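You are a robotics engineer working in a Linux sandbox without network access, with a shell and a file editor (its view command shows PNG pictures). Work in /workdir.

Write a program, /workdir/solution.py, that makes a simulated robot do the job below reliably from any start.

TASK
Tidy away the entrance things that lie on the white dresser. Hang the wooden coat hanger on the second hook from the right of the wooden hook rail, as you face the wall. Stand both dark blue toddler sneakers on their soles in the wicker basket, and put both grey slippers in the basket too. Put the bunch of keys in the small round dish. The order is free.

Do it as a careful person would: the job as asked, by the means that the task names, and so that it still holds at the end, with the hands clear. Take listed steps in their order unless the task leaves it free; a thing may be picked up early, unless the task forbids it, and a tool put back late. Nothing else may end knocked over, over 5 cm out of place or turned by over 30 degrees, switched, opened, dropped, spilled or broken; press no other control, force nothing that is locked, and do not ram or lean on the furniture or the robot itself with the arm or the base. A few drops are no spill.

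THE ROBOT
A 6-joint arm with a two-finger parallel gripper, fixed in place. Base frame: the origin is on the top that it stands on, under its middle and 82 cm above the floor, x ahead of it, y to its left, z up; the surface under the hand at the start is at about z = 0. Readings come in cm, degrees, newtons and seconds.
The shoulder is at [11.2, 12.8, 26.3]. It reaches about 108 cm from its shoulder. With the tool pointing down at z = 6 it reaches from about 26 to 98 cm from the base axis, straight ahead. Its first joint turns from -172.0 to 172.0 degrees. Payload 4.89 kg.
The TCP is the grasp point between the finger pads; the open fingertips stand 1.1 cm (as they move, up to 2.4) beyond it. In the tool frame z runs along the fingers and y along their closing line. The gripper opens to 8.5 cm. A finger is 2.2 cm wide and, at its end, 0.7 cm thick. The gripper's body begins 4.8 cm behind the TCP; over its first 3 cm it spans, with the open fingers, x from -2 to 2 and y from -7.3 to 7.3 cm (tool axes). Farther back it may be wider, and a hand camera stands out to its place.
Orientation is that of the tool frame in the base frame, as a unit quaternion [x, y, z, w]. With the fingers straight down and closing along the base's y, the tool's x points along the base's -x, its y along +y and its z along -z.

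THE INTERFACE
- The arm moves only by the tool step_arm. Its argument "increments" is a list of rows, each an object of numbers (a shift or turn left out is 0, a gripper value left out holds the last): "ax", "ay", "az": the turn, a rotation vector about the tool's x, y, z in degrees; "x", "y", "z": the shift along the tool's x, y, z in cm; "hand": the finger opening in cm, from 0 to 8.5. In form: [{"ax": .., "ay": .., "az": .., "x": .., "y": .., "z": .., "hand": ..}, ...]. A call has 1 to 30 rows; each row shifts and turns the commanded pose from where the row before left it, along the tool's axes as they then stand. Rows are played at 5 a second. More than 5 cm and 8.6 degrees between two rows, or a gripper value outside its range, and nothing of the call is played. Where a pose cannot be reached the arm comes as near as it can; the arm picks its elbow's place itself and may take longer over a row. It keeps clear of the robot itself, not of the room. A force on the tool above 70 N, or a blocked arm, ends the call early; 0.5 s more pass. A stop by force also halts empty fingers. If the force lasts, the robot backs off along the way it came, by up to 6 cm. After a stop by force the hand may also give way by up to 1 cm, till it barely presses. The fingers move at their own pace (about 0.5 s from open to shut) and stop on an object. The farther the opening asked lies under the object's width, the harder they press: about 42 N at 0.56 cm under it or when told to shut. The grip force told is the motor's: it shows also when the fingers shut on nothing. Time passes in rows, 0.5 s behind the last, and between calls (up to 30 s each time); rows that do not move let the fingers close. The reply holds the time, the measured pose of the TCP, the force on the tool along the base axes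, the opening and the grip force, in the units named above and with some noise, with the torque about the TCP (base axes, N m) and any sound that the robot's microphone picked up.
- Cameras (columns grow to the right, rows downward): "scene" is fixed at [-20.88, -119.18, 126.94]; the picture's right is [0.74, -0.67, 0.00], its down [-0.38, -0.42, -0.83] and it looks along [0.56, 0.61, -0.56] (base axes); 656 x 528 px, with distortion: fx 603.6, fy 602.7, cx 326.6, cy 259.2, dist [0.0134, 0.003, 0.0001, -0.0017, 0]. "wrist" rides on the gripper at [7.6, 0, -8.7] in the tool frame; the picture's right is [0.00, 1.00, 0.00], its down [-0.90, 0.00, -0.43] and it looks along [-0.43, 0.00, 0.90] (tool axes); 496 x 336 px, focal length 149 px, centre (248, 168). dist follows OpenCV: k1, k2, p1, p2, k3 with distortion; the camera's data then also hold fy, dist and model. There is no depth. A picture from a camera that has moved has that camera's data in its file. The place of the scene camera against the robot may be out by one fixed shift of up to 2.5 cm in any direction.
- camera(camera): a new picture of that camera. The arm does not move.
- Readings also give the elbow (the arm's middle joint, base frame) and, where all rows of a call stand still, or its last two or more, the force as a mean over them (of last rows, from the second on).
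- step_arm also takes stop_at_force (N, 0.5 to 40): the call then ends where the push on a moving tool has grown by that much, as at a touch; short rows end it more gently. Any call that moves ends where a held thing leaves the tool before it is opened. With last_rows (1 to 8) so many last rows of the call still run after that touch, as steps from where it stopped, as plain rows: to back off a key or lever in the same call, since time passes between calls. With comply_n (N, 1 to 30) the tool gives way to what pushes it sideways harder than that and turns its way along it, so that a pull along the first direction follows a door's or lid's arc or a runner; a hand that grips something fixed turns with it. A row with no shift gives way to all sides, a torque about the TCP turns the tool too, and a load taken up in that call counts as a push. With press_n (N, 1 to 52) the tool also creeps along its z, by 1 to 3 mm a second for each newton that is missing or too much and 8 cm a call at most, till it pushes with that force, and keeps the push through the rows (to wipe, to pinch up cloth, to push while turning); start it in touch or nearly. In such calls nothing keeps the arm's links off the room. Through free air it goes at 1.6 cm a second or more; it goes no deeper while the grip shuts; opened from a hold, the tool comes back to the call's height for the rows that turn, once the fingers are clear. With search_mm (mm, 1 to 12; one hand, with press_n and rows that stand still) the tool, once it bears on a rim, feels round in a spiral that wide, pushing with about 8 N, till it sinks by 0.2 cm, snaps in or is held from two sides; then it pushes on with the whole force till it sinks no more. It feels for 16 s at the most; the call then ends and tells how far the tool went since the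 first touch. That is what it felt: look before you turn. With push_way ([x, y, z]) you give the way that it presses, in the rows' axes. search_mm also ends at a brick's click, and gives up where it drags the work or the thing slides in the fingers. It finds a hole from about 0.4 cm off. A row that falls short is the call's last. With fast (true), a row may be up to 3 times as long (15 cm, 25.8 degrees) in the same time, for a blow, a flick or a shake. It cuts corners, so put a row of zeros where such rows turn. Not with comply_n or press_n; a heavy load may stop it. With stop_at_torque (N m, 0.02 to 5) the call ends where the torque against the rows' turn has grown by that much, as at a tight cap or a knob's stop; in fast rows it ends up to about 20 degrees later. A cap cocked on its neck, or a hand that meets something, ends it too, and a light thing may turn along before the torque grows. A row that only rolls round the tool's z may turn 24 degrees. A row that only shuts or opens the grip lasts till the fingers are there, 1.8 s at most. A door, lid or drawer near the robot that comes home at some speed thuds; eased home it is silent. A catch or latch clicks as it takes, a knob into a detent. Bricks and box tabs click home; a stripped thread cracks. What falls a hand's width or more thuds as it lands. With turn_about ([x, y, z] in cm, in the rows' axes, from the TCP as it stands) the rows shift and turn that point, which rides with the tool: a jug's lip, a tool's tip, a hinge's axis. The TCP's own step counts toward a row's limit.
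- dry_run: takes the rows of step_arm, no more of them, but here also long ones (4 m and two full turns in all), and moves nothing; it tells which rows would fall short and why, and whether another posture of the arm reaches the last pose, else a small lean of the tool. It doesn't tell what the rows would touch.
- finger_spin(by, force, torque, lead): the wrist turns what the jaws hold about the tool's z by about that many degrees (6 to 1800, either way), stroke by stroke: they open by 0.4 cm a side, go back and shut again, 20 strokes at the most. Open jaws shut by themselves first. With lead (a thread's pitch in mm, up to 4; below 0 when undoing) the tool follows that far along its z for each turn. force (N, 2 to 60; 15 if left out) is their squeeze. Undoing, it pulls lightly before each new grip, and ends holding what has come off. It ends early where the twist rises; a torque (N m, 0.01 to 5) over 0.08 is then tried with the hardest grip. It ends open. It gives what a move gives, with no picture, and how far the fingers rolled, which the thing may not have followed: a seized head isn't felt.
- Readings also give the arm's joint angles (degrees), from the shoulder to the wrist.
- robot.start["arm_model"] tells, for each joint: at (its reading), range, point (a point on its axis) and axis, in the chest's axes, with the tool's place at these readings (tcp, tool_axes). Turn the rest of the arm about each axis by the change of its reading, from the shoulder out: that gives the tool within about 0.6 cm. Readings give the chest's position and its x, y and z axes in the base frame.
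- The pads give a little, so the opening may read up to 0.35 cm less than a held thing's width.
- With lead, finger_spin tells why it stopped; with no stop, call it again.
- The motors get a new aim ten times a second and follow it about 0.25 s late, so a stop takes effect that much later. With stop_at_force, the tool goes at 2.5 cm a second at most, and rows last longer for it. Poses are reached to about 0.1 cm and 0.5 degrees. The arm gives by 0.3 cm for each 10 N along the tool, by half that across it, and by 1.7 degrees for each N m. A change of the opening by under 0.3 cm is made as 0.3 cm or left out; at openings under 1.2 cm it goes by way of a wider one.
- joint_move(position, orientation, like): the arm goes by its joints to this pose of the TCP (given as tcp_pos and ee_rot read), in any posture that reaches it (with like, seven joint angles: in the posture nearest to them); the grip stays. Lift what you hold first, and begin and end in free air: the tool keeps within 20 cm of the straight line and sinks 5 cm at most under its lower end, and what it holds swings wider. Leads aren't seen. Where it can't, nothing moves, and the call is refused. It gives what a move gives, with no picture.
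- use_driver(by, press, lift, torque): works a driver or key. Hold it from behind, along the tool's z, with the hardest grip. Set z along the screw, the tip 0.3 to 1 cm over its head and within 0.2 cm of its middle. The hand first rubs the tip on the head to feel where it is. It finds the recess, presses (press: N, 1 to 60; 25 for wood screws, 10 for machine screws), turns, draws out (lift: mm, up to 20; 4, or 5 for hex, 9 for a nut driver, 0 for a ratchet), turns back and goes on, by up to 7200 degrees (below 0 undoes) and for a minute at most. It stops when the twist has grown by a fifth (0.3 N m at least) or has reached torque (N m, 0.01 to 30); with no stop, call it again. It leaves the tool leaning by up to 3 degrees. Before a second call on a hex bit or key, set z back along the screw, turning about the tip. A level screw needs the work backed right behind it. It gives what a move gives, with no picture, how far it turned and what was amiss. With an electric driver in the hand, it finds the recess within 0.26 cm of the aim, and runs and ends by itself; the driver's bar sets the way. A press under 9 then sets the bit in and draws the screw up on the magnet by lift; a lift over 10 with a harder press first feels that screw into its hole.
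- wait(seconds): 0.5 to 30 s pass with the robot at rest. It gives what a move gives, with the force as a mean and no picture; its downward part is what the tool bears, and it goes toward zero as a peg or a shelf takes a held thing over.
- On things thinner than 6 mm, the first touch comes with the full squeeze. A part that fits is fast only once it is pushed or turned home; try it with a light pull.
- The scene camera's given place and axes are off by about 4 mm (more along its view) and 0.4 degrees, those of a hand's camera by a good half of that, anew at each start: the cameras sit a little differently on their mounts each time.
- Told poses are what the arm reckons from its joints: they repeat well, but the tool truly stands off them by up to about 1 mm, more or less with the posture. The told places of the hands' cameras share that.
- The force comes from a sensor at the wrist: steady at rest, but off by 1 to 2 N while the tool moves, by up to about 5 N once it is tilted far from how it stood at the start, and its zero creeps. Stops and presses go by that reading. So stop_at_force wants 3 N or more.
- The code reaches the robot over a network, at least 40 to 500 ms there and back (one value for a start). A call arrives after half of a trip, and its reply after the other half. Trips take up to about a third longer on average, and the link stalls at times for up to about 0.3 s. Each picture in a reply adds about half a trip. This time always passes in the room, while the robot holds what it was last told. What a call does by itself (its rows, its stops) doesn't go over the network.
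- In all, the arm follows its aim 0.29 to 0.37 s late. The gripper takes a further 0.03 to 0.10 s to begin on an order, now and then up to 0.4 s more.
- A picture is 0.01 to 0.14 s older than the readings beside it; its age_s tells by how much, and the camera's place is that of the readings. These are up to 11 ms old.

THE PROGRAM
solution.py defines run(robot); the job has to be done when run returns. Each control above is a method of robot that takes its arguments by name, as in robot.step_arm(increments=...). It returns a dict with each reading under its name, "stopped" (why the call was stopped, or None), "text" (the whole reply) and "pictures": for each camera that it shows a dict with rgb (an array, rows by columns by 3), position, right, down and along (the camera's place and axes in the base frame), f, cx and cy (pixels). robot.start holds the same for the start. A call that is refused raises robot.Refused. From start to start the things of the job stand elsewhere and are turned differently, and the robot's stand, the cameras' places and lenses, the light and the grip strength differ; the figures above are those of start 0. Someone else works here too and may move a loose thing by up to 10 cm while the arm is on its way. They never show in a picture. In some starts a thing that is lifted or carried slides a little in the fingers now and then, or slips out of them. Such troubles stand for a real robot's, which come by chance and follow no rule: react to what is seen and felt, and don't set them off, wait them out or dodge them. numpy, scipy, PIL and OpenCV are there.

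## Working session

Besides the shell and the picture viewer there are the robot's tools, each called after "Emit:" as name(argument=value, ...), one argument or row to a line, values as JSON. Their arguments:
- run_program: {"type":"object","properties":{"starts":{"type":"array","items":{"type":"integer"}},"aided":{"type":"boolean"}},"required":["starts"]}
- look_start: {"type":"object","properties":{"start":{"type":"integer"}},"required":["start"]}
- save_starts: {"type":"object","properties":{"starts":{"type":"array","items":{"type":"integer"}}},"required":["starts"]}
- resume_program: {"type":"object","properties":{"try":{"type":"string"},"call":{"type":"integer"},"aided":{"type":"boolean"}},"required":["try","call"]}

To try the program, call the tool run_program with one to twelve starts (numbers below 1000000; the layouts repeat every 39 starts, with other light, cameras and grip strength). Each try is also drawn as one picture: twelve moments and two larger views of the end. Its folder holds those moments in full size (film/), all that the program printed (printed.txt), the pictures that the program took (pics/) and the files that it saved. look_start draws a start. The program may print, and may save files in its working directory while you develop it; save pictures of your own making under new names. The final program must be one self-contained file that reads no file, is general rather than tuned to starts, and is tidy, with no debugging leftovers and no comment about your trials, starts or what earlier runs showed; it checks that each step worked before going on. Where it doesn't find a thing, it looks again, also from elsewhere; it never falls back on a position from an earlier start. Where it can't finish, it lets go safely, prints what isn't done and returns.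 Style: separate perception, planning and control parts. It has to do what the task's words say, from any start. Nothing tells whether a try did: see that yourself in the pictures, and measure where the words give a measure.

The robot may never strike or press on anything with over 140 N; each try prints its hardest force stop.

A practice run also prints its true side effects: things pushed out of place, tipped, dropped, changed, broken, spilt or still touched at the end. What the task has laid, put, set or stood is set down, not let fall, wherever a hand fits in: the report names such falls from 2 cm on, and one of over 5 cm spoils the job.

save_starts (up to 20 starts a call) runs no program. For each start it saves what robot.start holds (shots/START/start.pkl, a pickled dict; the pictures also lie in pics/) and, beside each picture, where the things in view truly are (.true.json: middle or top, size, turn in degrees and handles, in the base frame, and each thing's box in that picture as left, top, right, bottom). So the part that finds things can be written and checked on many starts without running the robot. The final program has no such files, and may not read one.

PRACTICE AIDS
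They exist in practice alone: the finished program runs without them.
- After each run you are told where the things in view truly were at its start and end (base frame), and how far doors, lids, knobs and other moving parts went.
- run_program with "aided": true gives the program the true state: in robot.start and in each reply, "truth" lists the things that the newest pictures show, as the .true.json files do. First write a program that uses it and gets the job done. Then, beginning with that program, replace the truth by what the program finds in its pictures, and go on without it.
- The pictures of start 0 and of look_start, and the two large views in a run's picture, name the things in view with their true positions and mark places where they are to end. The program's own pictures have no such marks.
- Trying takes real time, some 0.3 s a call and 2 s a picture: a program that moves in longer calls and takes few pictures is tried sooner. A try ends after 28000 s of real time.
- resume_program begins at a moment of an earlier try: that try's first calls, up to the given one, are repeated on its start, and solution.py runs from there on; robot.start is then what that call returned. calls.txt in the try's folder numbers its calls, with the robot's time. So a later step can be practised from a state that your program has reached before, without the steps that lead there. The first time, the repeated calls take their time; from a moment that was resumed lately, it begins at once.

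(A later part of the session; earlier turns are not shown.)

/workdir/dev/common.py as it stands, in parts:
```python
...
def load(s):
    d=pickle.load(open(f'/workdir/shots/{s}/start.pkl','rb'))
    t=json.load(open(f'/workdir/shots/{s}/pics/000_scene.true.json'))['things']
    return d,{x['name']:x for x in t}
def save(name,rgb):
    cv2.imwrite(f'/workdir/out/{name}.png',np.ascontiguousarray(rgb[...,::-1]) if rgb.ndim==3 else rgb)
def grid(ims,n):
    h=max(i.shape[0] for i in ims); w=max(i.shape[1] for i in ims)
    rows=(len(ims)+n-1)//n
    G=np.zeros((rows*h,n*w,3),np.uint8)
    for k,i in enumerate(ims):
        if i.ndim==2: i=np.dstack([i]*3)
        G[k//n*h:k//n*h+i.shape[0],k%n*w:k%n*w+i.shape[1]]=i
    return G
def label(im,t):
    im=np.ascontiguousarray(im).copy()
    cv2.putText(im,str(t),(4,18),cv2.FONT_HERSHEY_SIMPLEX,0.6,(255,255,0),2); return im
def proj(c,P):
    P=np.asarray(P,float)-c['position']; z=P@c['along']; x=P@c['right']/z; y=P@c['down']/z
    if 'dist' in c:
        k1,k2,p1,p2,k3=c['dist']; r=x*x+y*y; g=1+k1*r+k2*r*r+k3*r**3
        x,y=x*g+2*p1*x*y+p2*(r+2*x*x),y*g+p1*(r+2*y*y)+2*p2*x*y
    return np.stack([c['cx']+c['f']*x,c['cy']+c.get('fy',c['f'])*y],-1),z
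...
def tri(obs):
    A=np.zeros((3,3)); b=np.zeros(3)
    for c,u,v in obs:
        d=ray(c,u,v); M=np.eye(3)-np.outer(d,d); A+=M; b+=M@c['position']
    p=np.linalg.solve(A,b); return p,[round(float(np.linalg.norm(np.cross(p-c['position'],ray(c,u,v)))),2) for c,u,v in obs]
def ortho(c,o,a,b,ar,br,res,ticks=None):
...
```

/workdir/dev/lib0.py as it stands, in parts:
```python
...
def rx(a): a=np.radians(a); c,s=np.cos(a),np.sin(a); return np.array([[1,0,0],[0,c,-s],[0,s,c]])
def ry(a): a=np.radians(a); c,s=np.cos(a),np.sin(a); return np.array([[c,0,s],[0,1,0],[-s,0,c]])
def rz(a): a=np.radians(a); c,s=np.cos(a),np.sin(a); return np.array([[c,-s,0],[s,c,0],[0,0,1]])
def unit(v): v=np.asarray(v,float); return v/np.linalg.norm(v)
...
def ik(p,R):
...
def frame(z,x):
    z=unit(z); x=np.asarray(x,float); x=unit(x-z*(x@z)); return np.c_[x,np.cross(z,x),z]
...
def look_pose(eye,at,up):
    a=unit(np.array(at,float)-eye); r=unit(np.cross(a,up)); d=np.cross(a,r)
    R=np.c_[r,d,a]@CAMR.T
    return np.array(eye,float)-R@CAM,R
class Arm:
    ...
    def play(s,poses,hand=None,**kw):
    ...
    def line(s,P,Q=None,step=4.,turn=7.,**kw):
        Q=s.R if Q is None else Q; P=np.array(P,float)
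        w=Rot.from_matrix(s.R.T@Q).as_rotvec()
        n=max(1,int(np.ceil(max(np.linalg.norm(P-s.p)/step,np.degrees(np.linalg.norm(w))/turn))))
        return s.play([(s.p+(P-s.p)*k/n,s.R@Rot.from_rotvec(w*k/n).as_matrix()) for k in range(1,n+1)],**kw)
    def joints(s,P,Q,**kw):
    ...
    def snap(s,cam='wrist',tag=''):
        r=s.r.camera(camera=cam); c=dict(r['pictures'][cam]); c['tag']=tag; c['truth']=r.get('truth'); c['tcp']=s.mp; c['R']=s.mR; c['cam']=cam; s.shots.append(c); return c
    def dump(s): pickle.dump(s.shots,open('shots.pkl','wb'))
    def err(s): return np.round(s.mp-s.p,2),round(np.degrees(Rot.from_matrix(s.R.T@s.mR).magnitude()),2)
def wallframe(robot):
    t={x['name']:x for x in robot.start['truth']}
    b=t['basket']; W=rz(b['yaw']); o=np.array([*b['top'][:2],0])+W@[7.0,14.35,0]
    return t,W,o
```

View /workdir/out/a.png

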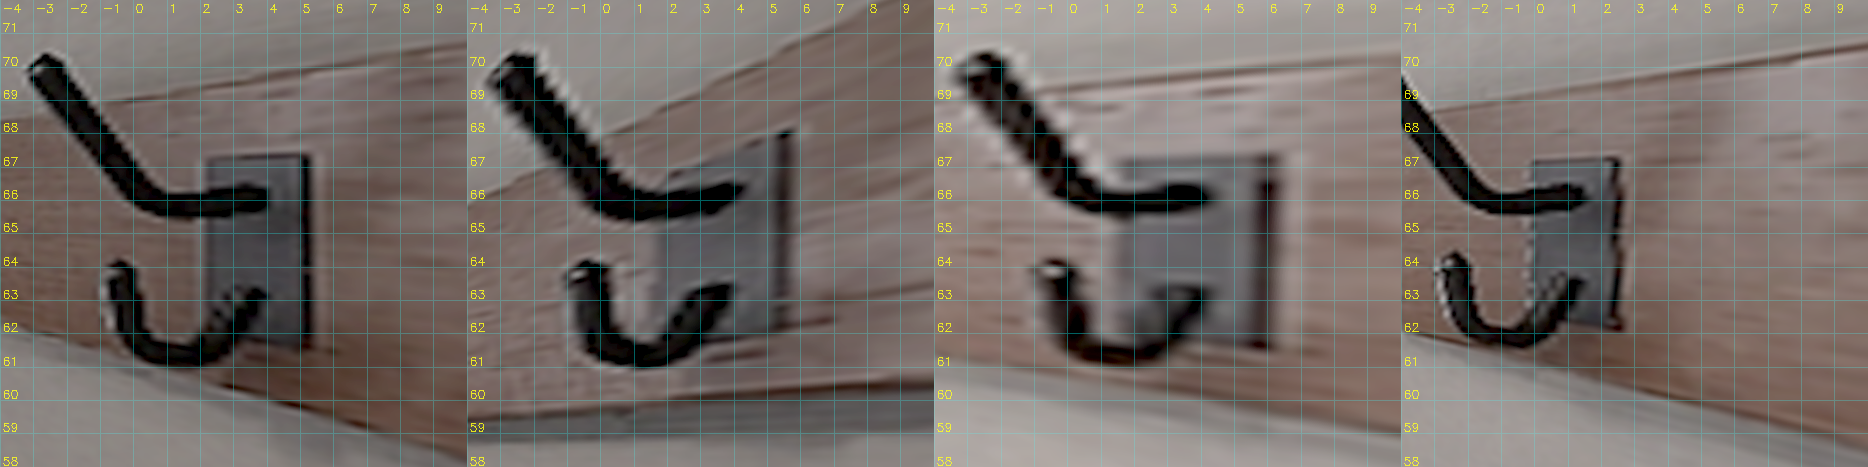

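View /workdir/out/b.png

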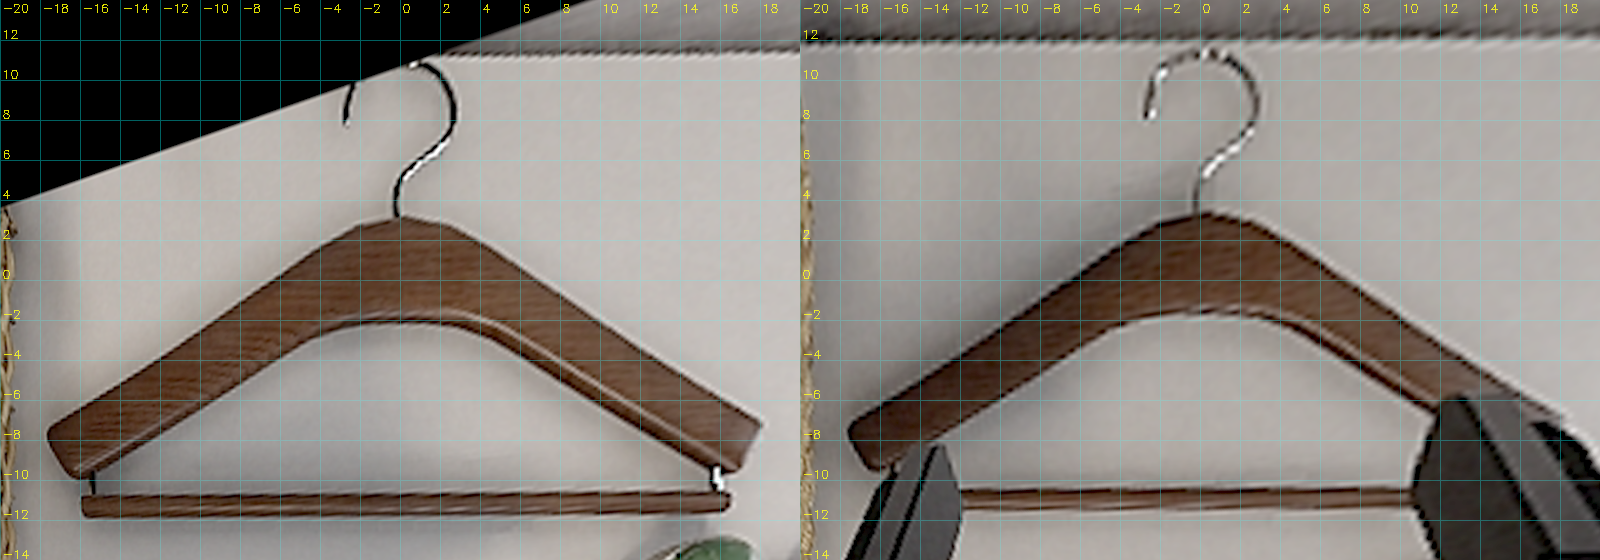

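```bash
cd /workdir; cat >> dev/lib0.py <<'E'
def tip(w): return 1.1+np.sqrt(5.715**2-(w/2-.65)**2)-4.44
def az(a): return np.array([np.cos(np.radians(a)),np.sin(np.radians(a)),0])
UP=np.array([0,0,1.])
def rep(a,tag):
    r=a.last; print(tag,'t',r['clock'],'err',a.err(),'q',a.q,'F',r['contact_force'],'T',r['torque'],'w',r['gripper_width'],r['gripper_force'],[l for l in r['text'].split('\n') if 'sound' in l or 'hear' in l])
def hand(a,w,n=3): a.play([(a.p,a.R)]*n,hand=w)
def show(a,name):
    c=a.snap('scene'); print('   ',[ {k:v for k,v in x.items() if k not in('box','name')} for x in c['truth'] if x['name']==name])
E
cat > dev/e2.py <<'E'
def run(robot):
    a=Arm(robot); t,W,o=wallframe(robot)
    o=np.array([*t['fourth hook rail hook']['top'][:2],0])
    h=t['wooden hanger']; H=rz(h['yaw']); hc=np.array(h['centre'])
    g=hc+H@[-7.5,-2.5,0]; d=H@az(32); th=17
    R=frame(-UP*np.cos(np.radians(th))+d*np.sin(np.radians(th)),d+UP*.3)
    s,c=np.sin(np.radians(th)),np.cos(np.radians(th))
    g[2]=0; P=g+UP*(1.1*s+.12)-R[:,2]*tip(3.0)
    print(ik(P,R),ik(P-R[:,2]*15,R))
    a.joints(o+W@[-15,-35,40],frame(-UP,W@az(90)))
    a.joints(P-R[:,2]*22,R,hand=5.5); rep(a,'above'); a.snap(tag='above')
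    a.line(P-R[:,2]*5); a.snap(tag='pre'); rep(a,'pre')
    a.line(P,step=1,stop_at_force=8); rep(a,'down')
    hand(a,0); rep(a,'shut'); a.snap(tag='shut')
    Tp,TR=a.R.T@(hc-a.p),a.R.T@H
    a.line(a.p+UP*3-d*1,step=1); rep(a,'lift'); a.snap(tag='lift'); show(a,'wooden hanger')
    a.line(a.p+UP*20-d*8,step=2); rep(a,'lift2')
    a.line(o+W@[-10,-35,42],step=3); rep(a,'out'); a.snap(tag='out'); show(a,'wooden hanger')
    HH=W@rx(90); Q=HH@TR.T
    def at(v,z): return o+W@[0,v,z]-HH@[0,8.6,0]-Q@Tp
    print('hang q',ik(at(-12,70),Q))
    a.joints(a.p,a.R@rz(-120)); a.joints(a.p,a.R@rz(-120));rep(a,'spun')
    a.joints(at(-22,70),Q); rep(a,'upright'); a.snap(tag='upright'); show(a,'wooden hanger')
    a.line(at(-7,70),step=2); a.snap(tag='before'); rep(a,'before')
    a.line(at(-2.7,69.8),step=1,stop_at_force=6); rep(a,'tip')
    a.line(at(0.4,66.3),step=.7,stop_at_force=6); rep(a,'in'); a.snap(tag='in')
    a.line(at(1.2,65.3),step=.5,stop_at_force=6); rep(a,'in2')
    a.line(at(1.2,63),step=.3,stop_at_force=4); rep(a,'seat'); a.snap(tag='seat'); show(a,'wooden hanger')
    hand(a,5.5); rep(a,'open'); a.snap(tag='open')
    a.line(a.p-a.R[:,2]*12,step=2); a.snap(tag='back'); show(a,'wooden hanger')
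    robot.wait(seconds=5); show(a,'wooden hanger')
    a.dump()
E
cat dev/lib0.py dev/e2.py > solution.py
```

```text
(no output)
```

Emit:
run_program(
  starts=[0],
  aided=true,
)

```text
start 0: the program ran to its end; ended at 57 s after 36 calls; force stops 0; side effects: none; picture: runs/004_start0/film.png
truly, at the start (base frame, cm): wooden hanger middle [105.2, -33.5, 0.7], turned -45.0 degrees; fourth hook rail hook top [90.8, -6.8, 66.8], turned -45.0 degrees; right toddler sneaker middle [48.4, -15.5, 3.6], turned 141.0 degrees; basket top [75.7, -12.0, 0.8], turned -45.0 degrees; left toddler sneaker middle [34.3, -29.6, 3.6], turned -126.0 degrees; left kids slipper middle [46.7, -41.7, 2.3], turned -14.0 degrees; right kids slipper middle [71.4, -37.0, 2.2], turned -67.0 degrees; bunch of keys middle [92.5, -46.1, 0.3], turned 152.0 degrees; key dish top [75.0, -75.5, 0.8], turned -134.0 degrees
truly, at the end (base frame, cm): wooden hanger middle [92.6, -5.0, 55.4], turned -52.0 degrees; fourth hook rail hook top [90.8, -6.8, 66.8], turned -45.0 degrees; right toddler sneaker middle [48.4, -15.5, 3.6], turned 141.0 degrees; left toddler sneaker middle [34.3, -29.6, 3.6], turned -126.0 degrees; left kids slipper middle [46.7, -41.7, 2.3], turned -14.0 degrees; right kids slipper middle [71.4, -37.0, 2.2], turned -67.0 degrees; bunch of keys middle [92.5, -46.1, 0.3], turned 152.0 degrees; key dish top [75.0, -75.5, 0.8], turned -134.0 degrees
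truly, parts that move: top right hall dresser drawer slides from 0 (shut) to 633 (open) mm: 0 at the start, 0 to 0 on the way, 0 at the end
'tilt': 0, 'foot_top_z': [2.9, 4.4]}]
lift2 t 19.0 err (array([ 0.03, -0.06, -0.01]), np.float64(0.23)) q [-28.7  47.7  55.3 119.   85.5 164.9] F [0.7, -0.1, -2.3] T [0.08, 0.16, 0.0] w 3.31 41.5 []
out t 22.2 err (array([-0.09, -0.06,  0.09]), np.float64(0.03)) q [-41.6   1.7  97.3 114.   82.  152.5] F [0.6, -0.4, -2.1] T [0.12, 0.14, 0.04] w 3.31 40.9 []
    [{'centre': [66.6, -28.3, 40.0], 'size': [36.1, 23.2, 1.4], 'yaw': -45.0, 'tilt': 0, 'foot_top_z': [39.2, 40.8]}]
hang q [-39.81041222  29.94178087  86.41616885 231.28073289  21.57178161
 -97.4908718 ]
spun t 30.6 err (array([-0.  , -0.06,  0.06]), np.float64(0.34)) q [-41.6   1.8  97.3 114.1  81.8 -87.2] F [1.2, -0.3, -2.8] T [0.03, 0.04, 0.01] w 3.29 39.8 []
upright t 35.1 err (array([ 0.03, -0.03,  0.05]), np.float64(0.51)) q [-51.1  29.2  83.8 249.2  11.9 -75. ] F [5.6, 3.2, -2.1] T [0.17, -0.04, 0.13] w 3.29 39.6 []
    [{'centre': [75.7, -22.0, 61.3], 'size': [36.1, 23.2, 1.4], 'yaw': -45.0, 'tilt': 83, 'foot_top_z': [49.6, 72.9]}]
before t 38.0 err (array([-0.02, -0.01,  0.04]), np.float64(0.2)) q [ -34.5   31.4   84.4  225.6   26.3 -102.9] F [5.5, 2.8, -2.8] T [0.21, -0.12, 0.18] w 3.29 39.6 []
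tip t 40.8 err (array([ 0.02, -0.07,  0.11]), np.float64(0.38)) q [ -30.2   33.5   81.3  222.1   30.4 -105.8] F [5.9, 2.5, -3.5] T [0.25, -0.2, 0.24] w 3.29 39.7 []
in t 43.4 err (array([-0.  , -0.06,  0.16]), np.float64(0.13)) q [ -27.1   37.3   80.7  224.2   33.5 -107.1] F [5.0, 2.3, -3.3] T [0.3, -0.2, 0.11] w 3.24 36.8 []
in2 t 45.0 err (array([-0.07, -0.13,  0.17]), np.float64(0.27)) q [ -26.4   38.4   80.5  224.9   34.3 -107.4] F [4.9, 1.6, -2.6] T [0.36, -0.25, 0.0] w 3.19 35.6 []
STOP stopped in row 5: the force on the tool changed by as much as was asked; the commanded pose now lies on the row's line, as far along as the tool got
seat t 46.6 err (array([0., 0., 0.]), np.float64(0.0)) q [ -26.5   39.1   80.2  225.5   33.5 -107.4] F [6.8, 3.4, -1.3] T [0.17, -0.24, 0.15] w 1.27 0.1 []
    [{'centre': [92.0, -5.3, 55.5], 'size': [36.1, 23.2, 1.4], 'yaw': -54.0, 'tilt': 86, 'foot_top_z': [42.9, 68.0]}]
open t 48.8 err (array([ 0.03,  0.04, -0.06]), np.float64(0.49)) q [ -26.3   38.9   80.7  225.5   34.2 -107.9] F [5.9, 3.3, -2.4] T [0.22, -0.33, 0.14] w 5.56 0.0 []
    [{'centre': [92.6, -5.0, 55.4], 'size': [36.1, 23.2, 1.4], 'yaw': -52.0, 'tilt': 90, 'foot_top_z': [43.3, 67.4]}]
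    [{'centre': [92.6, -5.0, 55.4], 'size': [36.1, 23.2, 1.4], 'yaw': -52.0, 'tilt': 90, 'foot_top_z': [43.3, 67.4]}]
```

```bash
cd /workdir; head -8 runs/004_start0/printed.txt; cat > dev/sheet.py <<'E'
import sys
from common import *
S=pickle.load(open(f'/workdir/runs/{sys.argv[1]}/shots.pkl','rb'))
cam=sys.argv[2] if len(sys.argv)>2 else 'wrist'
S=[c for c in S if c['cam']==cam]
if len(sys.argv)>3: S=eval('S['+sys.argv[3]+']')
ims=[label((255*(c['rgb']/255.)**.8).astype(np.uint8),c['tag']) for c in S]
save('a',grid(ims,4 if cam=='wrist' else 3))
E
cd dev; python3 sheet.py 004_start0
```

```text
[-27.09622523  77.32824532  31.53118216 125.37581001  85.91665766
 166.49667297] [-27.82639873  59.09219229  46.9391528  122.49647197  85.70938755
 165.79466152]
above t 7.2 err (array([ 0.02, -0.04,  0.09]), np.float64(0.22)) q [-28.2  52.6  49.1 118.1  85.7 165.5] F [0.1, -1.1, -0.9] T [0.14, 0.01, 0.06] w 5.52 0.1 []
pre t 9.2 err (array([-0.03, -0.05,  0.11]), np.float64(0.16)) q [-27.4  70.4  38.6 125.4  85.9 166.4] F [-0.3, -0.2, -0.5] T [0.03, -0.04, 0.04] w 5.52 0.1 []
down t 12.2 err (array([-0.  ,  0.  ,  0.09]), np.float64(0.16)) q [-27.1  77.3  31.4 125.2  85.9 166.6] F [0.3, 0.1, -1.1] T [-0.04, 0.01, 0.01] w 5.52 0.1 []
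shut t 13.8 err (array([-0.04, -0.03,  0.14]), np.float64(0.23)) q [-27.2  77.2  31.6 125.3  85.7 166.5] F [-0.5, -0.7, 1.8] T [0.09, 0.02, 0.04] w 3.31 41.5 []
lift t 15.5 err (array([ 0.  , -0.09,  0.14]), np.float64(0.35)) q [-27.4  72.8  36.2 125.3  85.6 166.4] F [0.7, -0.3, -2.4] T [0.1, 0.15, 0.01] w 3.31 41.4 []
```

View /workdir/out/a.png

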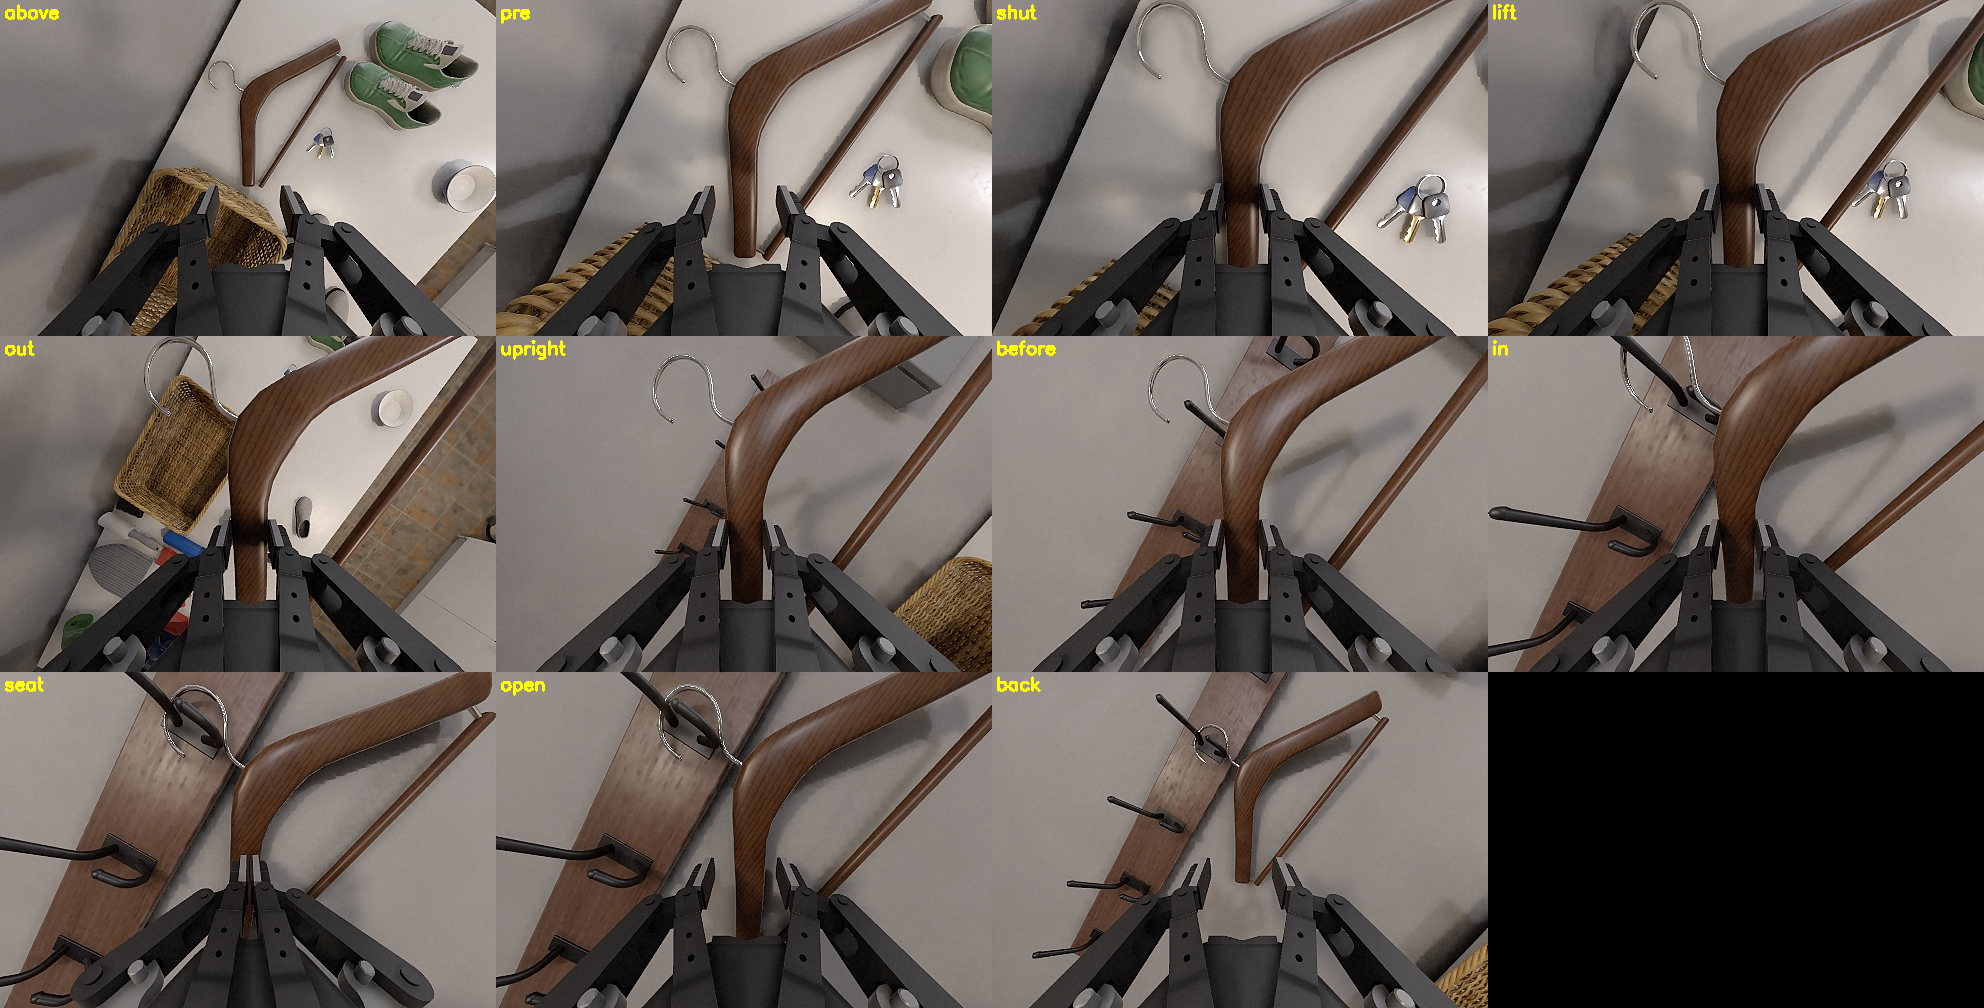

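```bash
cd /workdir; cat > dev/e3.py <<'E'
def run(robot):
    a=Arm(robot); t,W,o=wallframe(robot)
    B=np.array(t['basket']['top']); B[2]=0
    def tr(name):
        c=a.snap(tag=name); return [x for x in c['truth'] if x['name']==name]
    for name in ['left toddler sneaker','left kids slipper','right toddler sneaker','right kids slipper']:
        c=np.array(t[name]['centre']); k=0
        for ang,el in [(0,90)]+[(x,42) for x in range(0,360,45)]:
            eye=c+24*(az(ang+t[name]['yaw'])*np.cos(np.radians(el))+UP*np.sin(np.radians(el)))
            e=W.T@(eye-o)
            if (e[1]>-38 and e[0]<22) or np.hypot(*eye[:2])<36: continue
            for up in ([az(t[name]['yaw'])] if el==90 else [UP]):
                P,Q=look_pose(eye,c,up); q=ik(P,Q)
                if q is None: continue
                if (P-Q[:,2]*24.2-(rz(q[0])@ry(q[1]+q[2]-q[3])@[10,0,0]))[2]<17: continue
                a.line(a.p+UP*8); a.joints(P+UP*8,Q) if ik(P+UP*8,Q) is not None else None
                a.joints(P,Q); a.snap(tag='ring '+name)
    a.line(a.p+UP*10)
    for name,u,lean,side in [('left kids slipper',-10.6,18,1),('right kids slipper',10.6,-18,1),('left toddler sneaker',-3.8,0,1),('right toddler sneaker',3.8,0,1)]:
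        c=np.array(t[name]['centre']); d=az(t[name]['yaw']); sn='sneak' in name
        R=frame(-UP,d); g=c-d*1.5; g[2]=3.9 if sn else 2.9
        if ik(g,R) is None: R=frame(-UP,az(t[name]['yaw']+10))
        a.joints(g+UP*20,R,hand=8.5); a.line(g+UP*8); a.snap(tag='pre')
        a.line(g,step=1,stop_at_force=8); rep(a,'down'); hand(a,0); rep(a,'shut'); w=a.last['gripper_width']; print(tr(name))
        a.line(g+UP*18,step=2.5); rep(a,'lift'); print(tr(name))
        Q=W@ry(lean)@frame(-UP,az(90*side))
        P=B+W@[u,-1.5*side,0]+UP*(g[2]+.8)
        a.joints(P+UP*17-W[:,0]*u*.4,Q); rep(a,'over'); print(tr(name))
        a.line(P+UP*8-W[:,0]*u*.15,step=2)
        a.line(P-UP*1,step=.5,stop_at_force=4); rep(a,'set'); print(a.p-P,tr(name))
        hand(a,w+1.2); rep(a,'open')
        a.line(a.p-a.R[:,2]*18,step=2,stop_at_force=8); print(tr(name))
    k=t['bunch of keys']; c=np.array(k['centre']); print(k)
    d=az(-25); th=25;s,co=np.sin(np.radians(th)),np.cos(np.radians(th))
    R=frame(-UP*co+d*s,d+UP*.3); c[2]=0
    a.joints(c-R[:,2]*18,R,hand=8.5); a.snap(tag='keys')
    a.line(c-R[:,2]*8); a.snap(tag='keys')
    a.line(c+UP*(1.1*s+.1)-R[:,2]*tip(4.5),step=1,stop_at_force=8); rep(a,'down');  a.snap(tag='keys')
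    hand(a,0); rep(a,'shut'); print(tr('bunch of keys'))
    a.line(a.p+UP*8,step=2); rep(a,'lift'); print(tr('bunch of keys'))
    robot.wait(seconds=5); print(tr('bunch of keys'))
    a.line(a.p-UP*7.8,step=2); hand(a,8.5); a.line(a.p+UP*8,step=2); print(tr('bunch of keys'))
    a.snap('scene')
    a.dump()
E
cat dev/lib0.py dev/e3.py > solution.py
```

```text
(no output)
```

Emit:
run_program(
  starts=[0],
  aided=true,
)

```text
start 0: the program crashed; ended at 1 s after 1 calls; force stops 0; side effects: none; picture: runs/005_start0/film.png
truly, at the start (base frame, cm): wooden hanger middle [105.2, -33.5, 0.7], turned -45.0 degrees; fourth hook rail hook top [90.8, -6.8, 66.8], turned -45.0 degrees; right toddler sneaker middle [48.4, -15.5, 3.6], turned 141.0 degrees; basket top [75.7, -12.0, 0.8], turned -45.0 degrees; left toddler sneaker middle [34.3, -29.6, 3.6], turned -126.0 degrees; left kids slipper middle [46.7, -41.7, 2.3], turned -14.0 degrees; right kids slipper middle [71.4, -37.0, 2.2], turned -67.0 degrees; bunch of keys middle [92.5, -46.1, 0.3], turned 152.0 degrees; key dish top [75.0, -75.5, 0.8], turned -134.0 degrees
truly, at the end (base frame, cm): wooden hanger middle [105.2, -33.5, 0.7], turned -45.0 degrees; fourth hook rail hook top [90.8, -6.8, 66.8], turned -45.0 degrees; right toddler sneaker middle [48.4, -15.5, 3.6], turned 141.0 degrees; basket top [75.7, -12.0, 0.8], turned -45.0 degrees; left toddler sneaker middle [34.3, -29.6, 3.6], turned -126.0 degrees; left kids slipper middle [46.7, -41.7, 2.3], turned -14.0 degrees; right kids slipper middle [71.4, -37.0, 2.2], turned -67.0 degrees; bunch of keys middle [92.5, -46.1, 0.3], turned 152.0 degrees; key dish top [75.0, -75.5, 0.8], turned -134.0 degrees
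Traceback (most recent call last):
  File "solution.py", line 100, in run
    a.line(a.p+UP*8); a.joints(P+UP*8,Q) if ik(P+UP*8,Q) is not None else None
                      ~~~~~~~~^^^^^^^^^^
  File "solution.py", line 65, in joints
    ps=[fk(a+(b-a)*k/n) for k in range(n+1)]
              ~^~
TypeError: unsupported operand type(s) for -: 'float' and 'NoneType'
```

```bash
cd /workdir; sed -i 's/a.line(a.p+UP\*8); a.joints(P+UP/a.line(a.p+UP*8) if a.p[2]<40 else None; a.joints(P+UP/' dev/e3.py; cat dev/lib0.py dev/e3.py > solution.py
```

```text
(no output)
```

Emit:
run_program(
  starts=[0],
  aided=true,
)

```text
start 0: the program crashed; ended at 87 s after 57 calls; force stops 2, the hardest at 70 N; side effects: basket was pushed out of place; picture: runs/006_start0/film.png
truly, at the start (base frame, cm): wooden hanger middle [105.2, -33.5, 0.7], turned -45.0 degrees; fourth hook rail hook top [90.8, -6.8, 66.8], turned -45.0 degrees; right toddler sneaker middle [48.4, -15.5, 3.6], turned 141.0 degrees; basket top [75.7, -12.0, 0.8], turned -45.0 degrees; left toddler sneaker middle [34.3, -29.6, 3.6], turned -126.0 degrees; left kids slipper middle [46.7, -41.7, 2.3], turned -14.0 degrees; right kids slipper middle [71.4, -37.0, 2.2], turned -67.0 degrees; bunch of keys middle [92.5, -46.1, 0.3], turned 152.0 degrees; key dish top [75.0, -75.5, 0.8], turned -134.0 degrees
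truly, at the end (base frame, cm): wooden hanger middle [105.2, -33.5, 0.7], turned -45.0 degrees; fourth hook rail hook top [90.8, -6.8, 66.8], turned -45.0 degrees; right toddler sneaker middle [48.4, -15.5, 3.6], turned 141.0 degrees; basket top [80.5, -7.4, 0.8], turned -45.0 degrees; left toddler sneaker middle [34.3, -29.6, 3.6], turned -126.0 degrees; left kids slipper middle [46.7, -41.7, 2.3], turned -14.0 degrees; right kids slipper middle [71.4, -37.0, 2.2], turned -67.0 degrees; bunch of keys middle [92.5, -46.1, 0.3], turned 152.0 degrees; key dish top [75.0, -75.5, 0.8], turned -134.0 degrees; trinket dish middle [75.0, -75.5, 1.2], turned -134.0 degrees; top right hall dresser drawer middle [75.4, -50.3, -17.1], slid to 0.0 (shut 0.0, open 63.3); right kids sneaker middle [99.0, -59.3, 3.5], turned 39.0 degrees; hat basket middle [80.5, -7.4, 6.5], turned -45.0 degrees
truly, parts that move: top right hall dresser drawer slides from 0 (shut) to 633 (open) mm: 0 at the start, 0 to 0 on the way, 0 at the end
STOP stopped in row 3: the force on the tool passed its limit at 70 N (the readings are from after the stop); the commanded pose is now the measured one
STOP stopped in row 4: the force on the tool passed its limit at 70 N (the readings are from after the stop); the commanded pose is now the measured one
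Traceback (most recent call last):
  File "solution.py", line 107, in run
    a.joints(g+UP*20,R,hand=8.5); a.line(g+UP*8); a.snap(tag='pre')
    ~~~~~~~~^^^^^^^^^^^^^^^^^^^^
  File "solution.py", line 65, in joints
    ps=[fk(a+(b-a)*k/n) for k in range(n+1)]
              ~^~
TypeError: unsupported operand type(s) for -: 'float' and 'NoneType'
```

```bash
cd /workdir/dev; python3 -c "
from common import *
from lib0 import *
g=lambda im:(255*(im/255.)**.55).astype(np.uint8)
ims=[]
for s in [25,20,35,1]:
    d,t=load(s); c=d['pictures']['scene']; R=Rot.from_quat(d['ee_rot']).as_matrix()
    ims.append(g(ortho(c,np.array(d['tcp_pos']),R[:,0] if s!=1 else R[:,1],-R[:,2],(-12,14),(-4,24),.06,2)))
save('a',grid(ims,4))
# mast
o=[(load(s)[0]['pictures']['scene'],u,v) for s,u,v in [(6,140,268),(13,128,278),(9,139,291),(17,58,292),(27,124,250),(31,201,228)]]
print(tri(o))
o=[(load(s)[0]['pictures']['scene'],u,v) for s,u,v in [(6,118,40),(13,72,30),(16,162,45),(22,167,43),(27,100,30),(31,185,25),(24,75,103)]]
print(tri(o))
o=[(load(s)[0]['pictures']['scene'],u,v) for s,u,v in [(0,175,444),(10,160,400),(20,209,452),(33,203,478),(30,122,394)]]
print(tri(o))
"; ls ../runs/006_start0/pics | wc -l; cat ../runs/006_start0/calls.txt | grep -c camera; ls ../runs/006_start0/pics | grep json | tr '\n' ' '
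```

```text
(array([ -8.59851519, -16.56812958,  10.25194353]), [2.54, 1.03, 2.25, 1.68, 1.52, 1.68])
(array([ -7.28761754, -13.83324176,  90.48372066]), [1.72, 1.9, 2.81, 0.73, 2.58, 1.07, 1.66])
(array([ 15.892485  , -16.57429374,   9.61014056]), [6.31, 5.74, 5.3, 4.14, 20.36])
32
14
000_scene.json 000_wrist.json 004_wrist.json 009_wrist.json 014_wrist.json 018_wrist.json 023_wrist.json 028_wrist.json 034_wrist.json 039_wrist.json 045_wrist.json 050_wrist.json 055_wrist.json 060_wrist.json 064_wrist.json 068_wrist.json 
```

View /workdir/out/a.png

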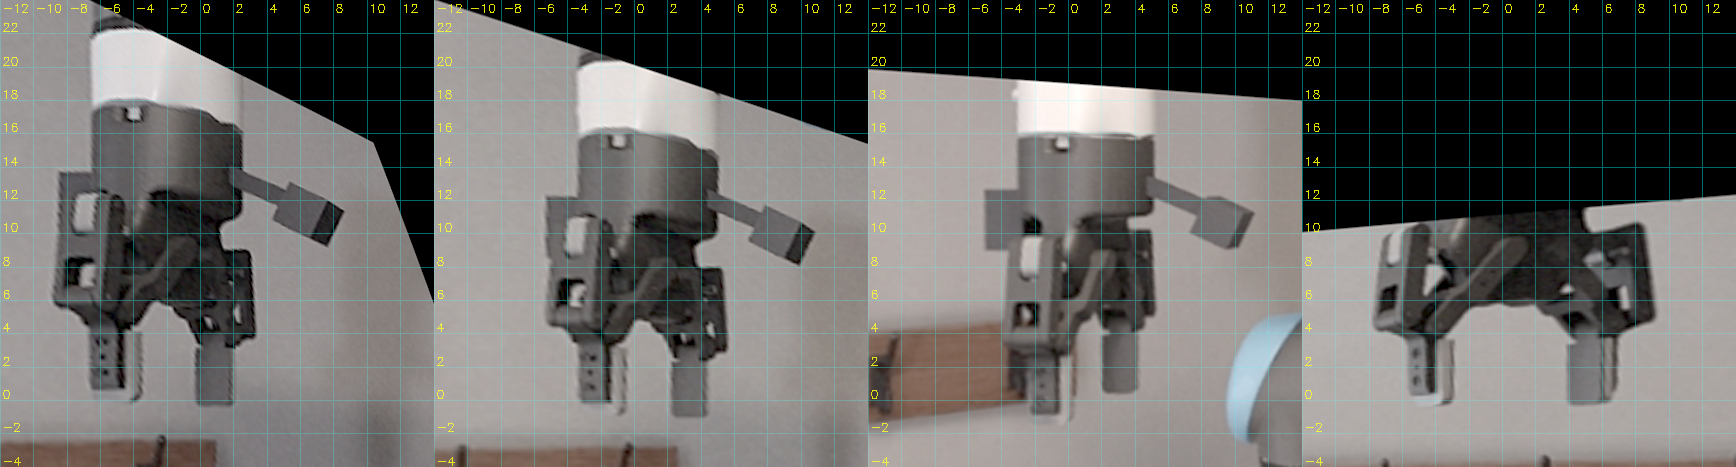

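```bash
cd /workdir/dev; cat >> common.py <<'E'
import glob
def pics(run,cam='wrist'):
    out=[]
    for f in sorted(glob.glob(f'/workdir/runs/{run}/pics/*_{cam}.json')):
        c={k:(np.array(v) if isinstance(v,list) else v) for k,v in json.load(open(f)).items()}
        c['rgb']=cv2.imread(f[:-5]+'.png')[...,::-1].copy(); c['file']=f; out.append(c)
    return out
gam=lambda im,g=.6:(255*(im/255.)**g).astype(np.uint8)
E
python3 -c "
from common import *
from lib0 import *
d,t=load(0); P=pics('006_start0')[1:]+pics('003_start0')[1:]
ims=[]
for n in ['left toddler sneaker','right toddler sneaker','left kids slipper','right kids slipper']:
    c0=np.array(t[n]['centre']); c0[2]=0; H=rz(t[n]['yaw'])
    dirs=np.array([H.T@unit(c['position']-c0) for c in P]); 
    ok=np.array([ (lambda uv,z:(z>0 and z<36 and 60<uv[0]<440 and 30<uv[1]<190))(*proj(c,c0)) for c in P])
    i=np.argmax(dirs[:,2]*ok); j=np.argmax(abs(dirs[:,1])*ok)
    print(n,dirs[i].round(2),dirs[j].round(2))
    ims.append(gam(ortho(P[i],c0+[0,0,1.0],H[:,0],H[:,1],(-10,10),(-5,5),.04,1)))
    ims.append(gam(ortho(P[j],c0,H[:,0],H[:,2],(-10,10),(-2,10),.04,1)))
save('a',grid(ims,4))
"
```

```text
left toddler sneaker [-0.01 -0.    1.  ] [-0.    0.67  0.74]
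right toddler sneaker [0.23 0.04 0.97] [-0.29  0.81  0.51]
left kids slipper [-0.24  0.06  0.97] [-0.25  0.77  0.59]
right kids slipper [-0.2  -0.16  0.97] [ 0.21 -0.86  0.46]
```

View /workdir/out/a.png

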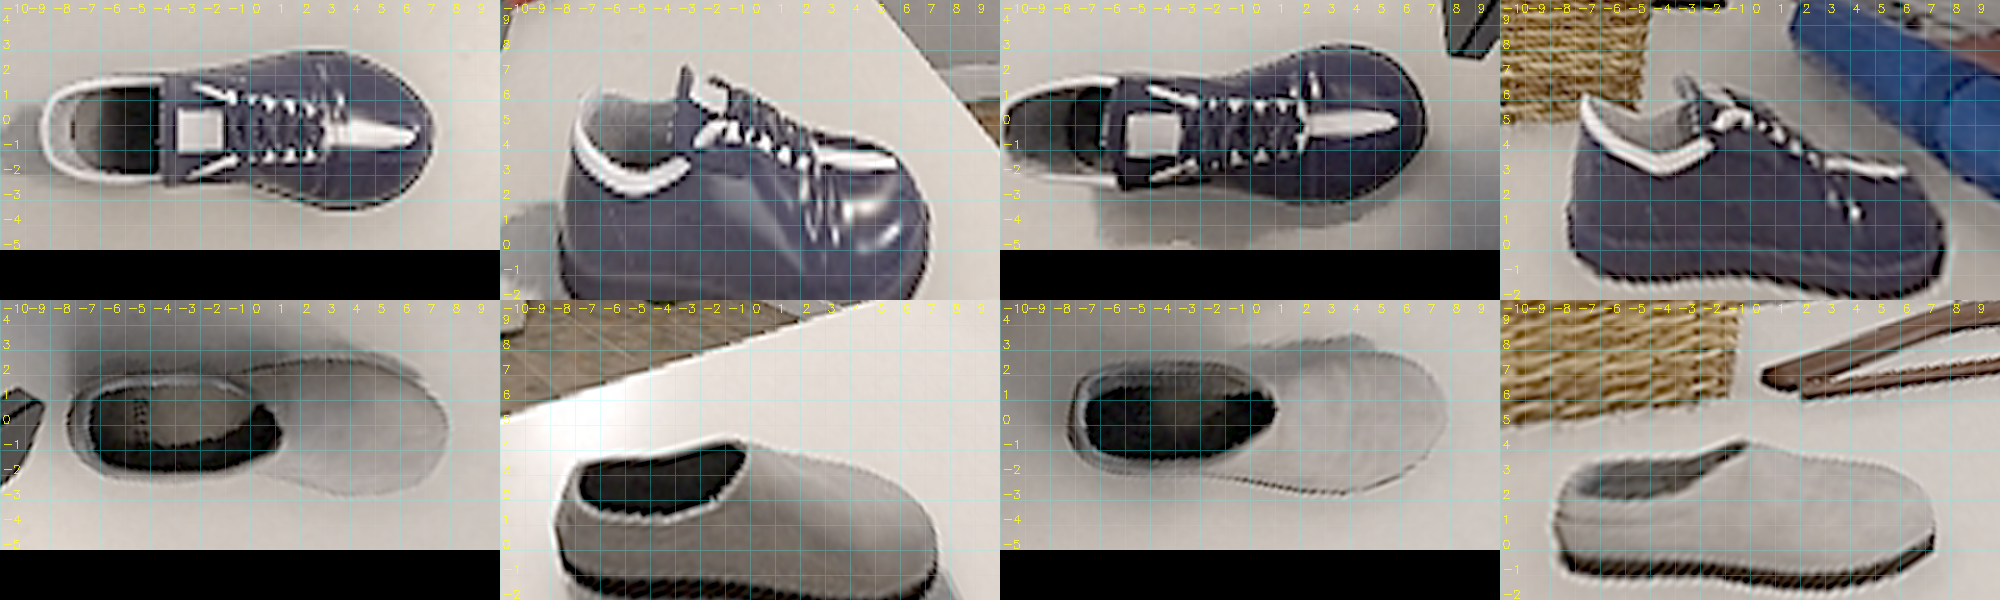

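```bash
mkdir -p /workdir/dev/src; cd /workdir/dev/src; cat > 00_head.py <<'E'
"""Tidy the entrance things on the dresser.

The hanger goes on the second hook from the right, the sneakers and slippers
into the basket, the keys into the dish.  The file has these parts: geometry,
the shapes of the things, perception, planning, control, and the job itself.
Lengths are in cm, angles in degrees, places in the robot's base frame.
"""
import itertools
from dataclasses import dataclass, field, replace

import cv2
import numpy as np
from scipy import ndimage, optimize
from scipy.spatial.transform import Rotation

E
cat > 10_geometry.py <<'E'

# =============================================================================
# Geometry
# =============================================================================

UP = np.array([0.0, 0.0, 1.0])


def sin(angle):
    return np.sin(np.radians(angle))


def cos(angle):
    return np.cos(np.radians(angle))


def rot_x(angle):
    c, s = cos(angle), sin(angle)
    return np.array([[1, 0, 0], [0, c, -s], [0, s, c]])


def rot_y(angle):
    c, s = cos(angle), sin(angle)
    return np.array([[c, 0, s], [0, 1, 0], [-s, 0, c]])


def rot_z(angle):
    c, s = cos(angle), sin(angle)
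    return np.array([[c, -s, 0], [s, c, 0], [0, 0, 1]])


def heading(angle):
    return np.array([cos(angle), sin(angle), 0.0])


def bearing(vector):
    return float(np.degrees(np.arctan2(vector[1], vector[0])))


def wrap(angle):
    return (angle + 180.0) % 360.0 - 180.0


def unit(vector):
    vector = np.asarray(vector, float)
    return vector / (np.linalg.norm(vector, axis=-1, keepdims=True) + 1e-12)


def apart(a, b):
    """The level distance between two points."""
    return float(np.hypot(a[0] - b[0], a[1] - b[1]))


class Pose:
    """A frame: its origin p and its axes, the columns of R."""

    def __init__(self, p=(0, 0, 0), R=None):
        self.p = np.array(p, float)
        self.R = np.eye(3) if R is None else np.array(R, float)

    @staticmethod
    def flat(x, y, yaw, z=0.0):
        return Pose((x, y, z), rot_z(yaw))

    @property
    def yaw(self):
        return bearing(self.R[:, 0])

    def __matmul__(self, other):
        return Pose(self.p + self.R @ other.p, self.R @ other.R)

    def inverse(self):
        return Pose(-self.R.T @ self.p, self.R.T)

    def world(self, points):
        return np.asarray(points, float) @ self.R.T + self.p

    def local(self, points):
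        return (np.asarray(points, float) - self.p) @ self.R

    def moved(self, shift):
        return Pose(self.p + shift, self.R)

    def back(self, distance):
        """The frame drawn back along its own z."""
        return self.moved(-distance * self.R[:, 2])

    def turn_to(self, other):
        """The rotation vector, in this frame's axes, that leads to the other's."""
        return Rotation.from_matrix(self.R.T @ other.R).as_rotvec(degrees=True)

    def gap(self, other):
        """Distance and angle to another frame."""
        return (float(np.linalg.norm(other.p - self.p)),
                float(np.linalg.norm(self.turn_to(other))))

    def toward(self, other, share):
        turn = Rotation.from_rotvec(share * self.turn_to(other), degrees=True)
        return Pose(self.p + share * (other.p - self.p), self.R @ turn.as_matrix())


@dataclass
class Box:
    """A box that spans low..high in a frame."""
    frame: Pose
    low: tuple
    high: tuple

    def distance(self, points):
        local = self.frame.local(points)
        out = np.maximum(np.subtract(self.low, local), local - self.high)
        return np.linalg.norm(np.maximum(out, 0), axis=-1) + np.minimum(out.max(-1), 0)


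# ---- The arm and the hand ---------------------------------------------------

SHOULDER = np.array([6.0, 0.0, 26.3])     # on the first joint's axis
UPPER_ARM, FOREARM, SIDE_OFFSET, WRIST_LINK, TOOL_LENGTH = 42.5, 39.2, 13.4, 10.0, 24.2
JOINT_RANGE = np.array([[-168, 168], [-45, 108], [11, 160],
                        [-62, 270], [9, 166], [-173.5, 173.5]], float)
TOOL_DOWN = np.diag([-1.0, 1.0, -1.0])
LENS = np.array([7.6, 0.0, -8.7])         # the wrist camera in the tool frame
FULL_OPENING = 8.5
FINGER_HALF_WIDTH = 1.1


def link_frames(q):
    """Frames of upper arm, forearm, wrist and tool at the joint angles q."""
    swing = rot_z(q[0])
    upper = Pose(SHOULDER, swing @ rot_y(q[1]))
    fore = upper @ Pose((0, 0, UPPER_ARM), rot_y(q[2]))
    wrist = fore @ Pose((0, SIDE_OFFSET, FOREARM), rot_y(-q[3]))
    tool = wrist @ Pose((WRIST_LINK, 0, 0), rot_x(90 - q[4]) @ TOOL_DOWN @ rot_z(q[5]))
    return upper, fore, wrist, tool.back(-TOOL_LENGTH)


def tool_at(q):
    return link_frames(q)[3]


def joints_for(tool, slack=0.0):
    """The joint angles for a tool pose, elbow up, or None where there are none."""
    centre = tool.back(TOOL_LENGTH).p - SHOULDER
    radius = np.hypot(centre[0], centre[1])
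    if radius < SIDE_OFFSET + 2:
        return None
    q1 = wrap(bearing(centre) - np.degrees(np.arcsin(SIDE_OFFSET / radius)))
    swing = rot_z(q1)
    along = swing.T @ tool.R[:, 2]
    q5 = np.degrees(np.arccos(np.clip(along[1], -1, 1)))
    pitch = bearing((-along[2], -along[0]))
    x, _, z = swing.T @ centre - WRIST_LINK * rot_y(pitch)[:, 0]
    bend = (x * x + z * z - UPPER_ARM ** 2 - FOREARM ** 2) / (2 * UPPER_ARM * FOREARM)
    if abs(bend) > 1:
        return None
    q3 = np.degrees(np.arccos(bend))
    q2 = bearing((z, x)) - bearing((UPPER_ARM + FOREARM * bend, FOREARM * sin(q3)))
    q4 = (q2 + q3 - pitch + 76) % 360 - 76
    roll = (swing @ rot_y(pitch) @ rot_x(90 - q5) @ TOOL_DOWN).T @ tool.R
    q = np.array([q1, q2, q3, q4, q5, bearing(roll[:, 0])])
    inside = (q >= JOINT_RANGE[:, 0] - slack) & (q <= JOINT_RANGE[:, 1] + slack)
    return q if inside.all() else None


def fingertip(opening):
    """How far the fingertips stand beyond the TCP; they swing forward as they shut."""
    return np.sqrt(5.715 ** 2 - (opening / 2 - 0.65) ** 2) - 3.34


def tool_axes(yaw, pitch=0.0, lean=0.0):
    """Axes of a tool that points down with its camera toward yaw.

    Pitch swings the fingers toward the camera's side, which lifts the camera;
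    lean swings them to the left of it.
    """
    return rot_z(yaw) @ rot_x(lean) @ rot_y(-pitch) @ np.diag([1.0, -1.0, -1.0])

E
cd ..; python3 -c "
from common import *
from lib0 import *
import lib0
d,t=load(0); P=pics('004_start0')[1:]+pics('003_start0')[1:]
n='bunch of keys'; c0=np.array(t[n]['centre']); H=rz(t[n]['yaw'])
z=[(np.linalg.norm(c['position']-c0) if (lambda uv,z:z>0 and 30<uv[0]<470 and 20<uv[1]<230)(*proj(c,c0)) else 999) for c in P]
ims=[gam(ortho(P[i],c0,H[:,0],H[:,1],(-5,5),(-5,5),.025,1)) for i in np.argsort(z)[:5]]
save('a',grid(ims,5))
"
```

```text
(no output)
```

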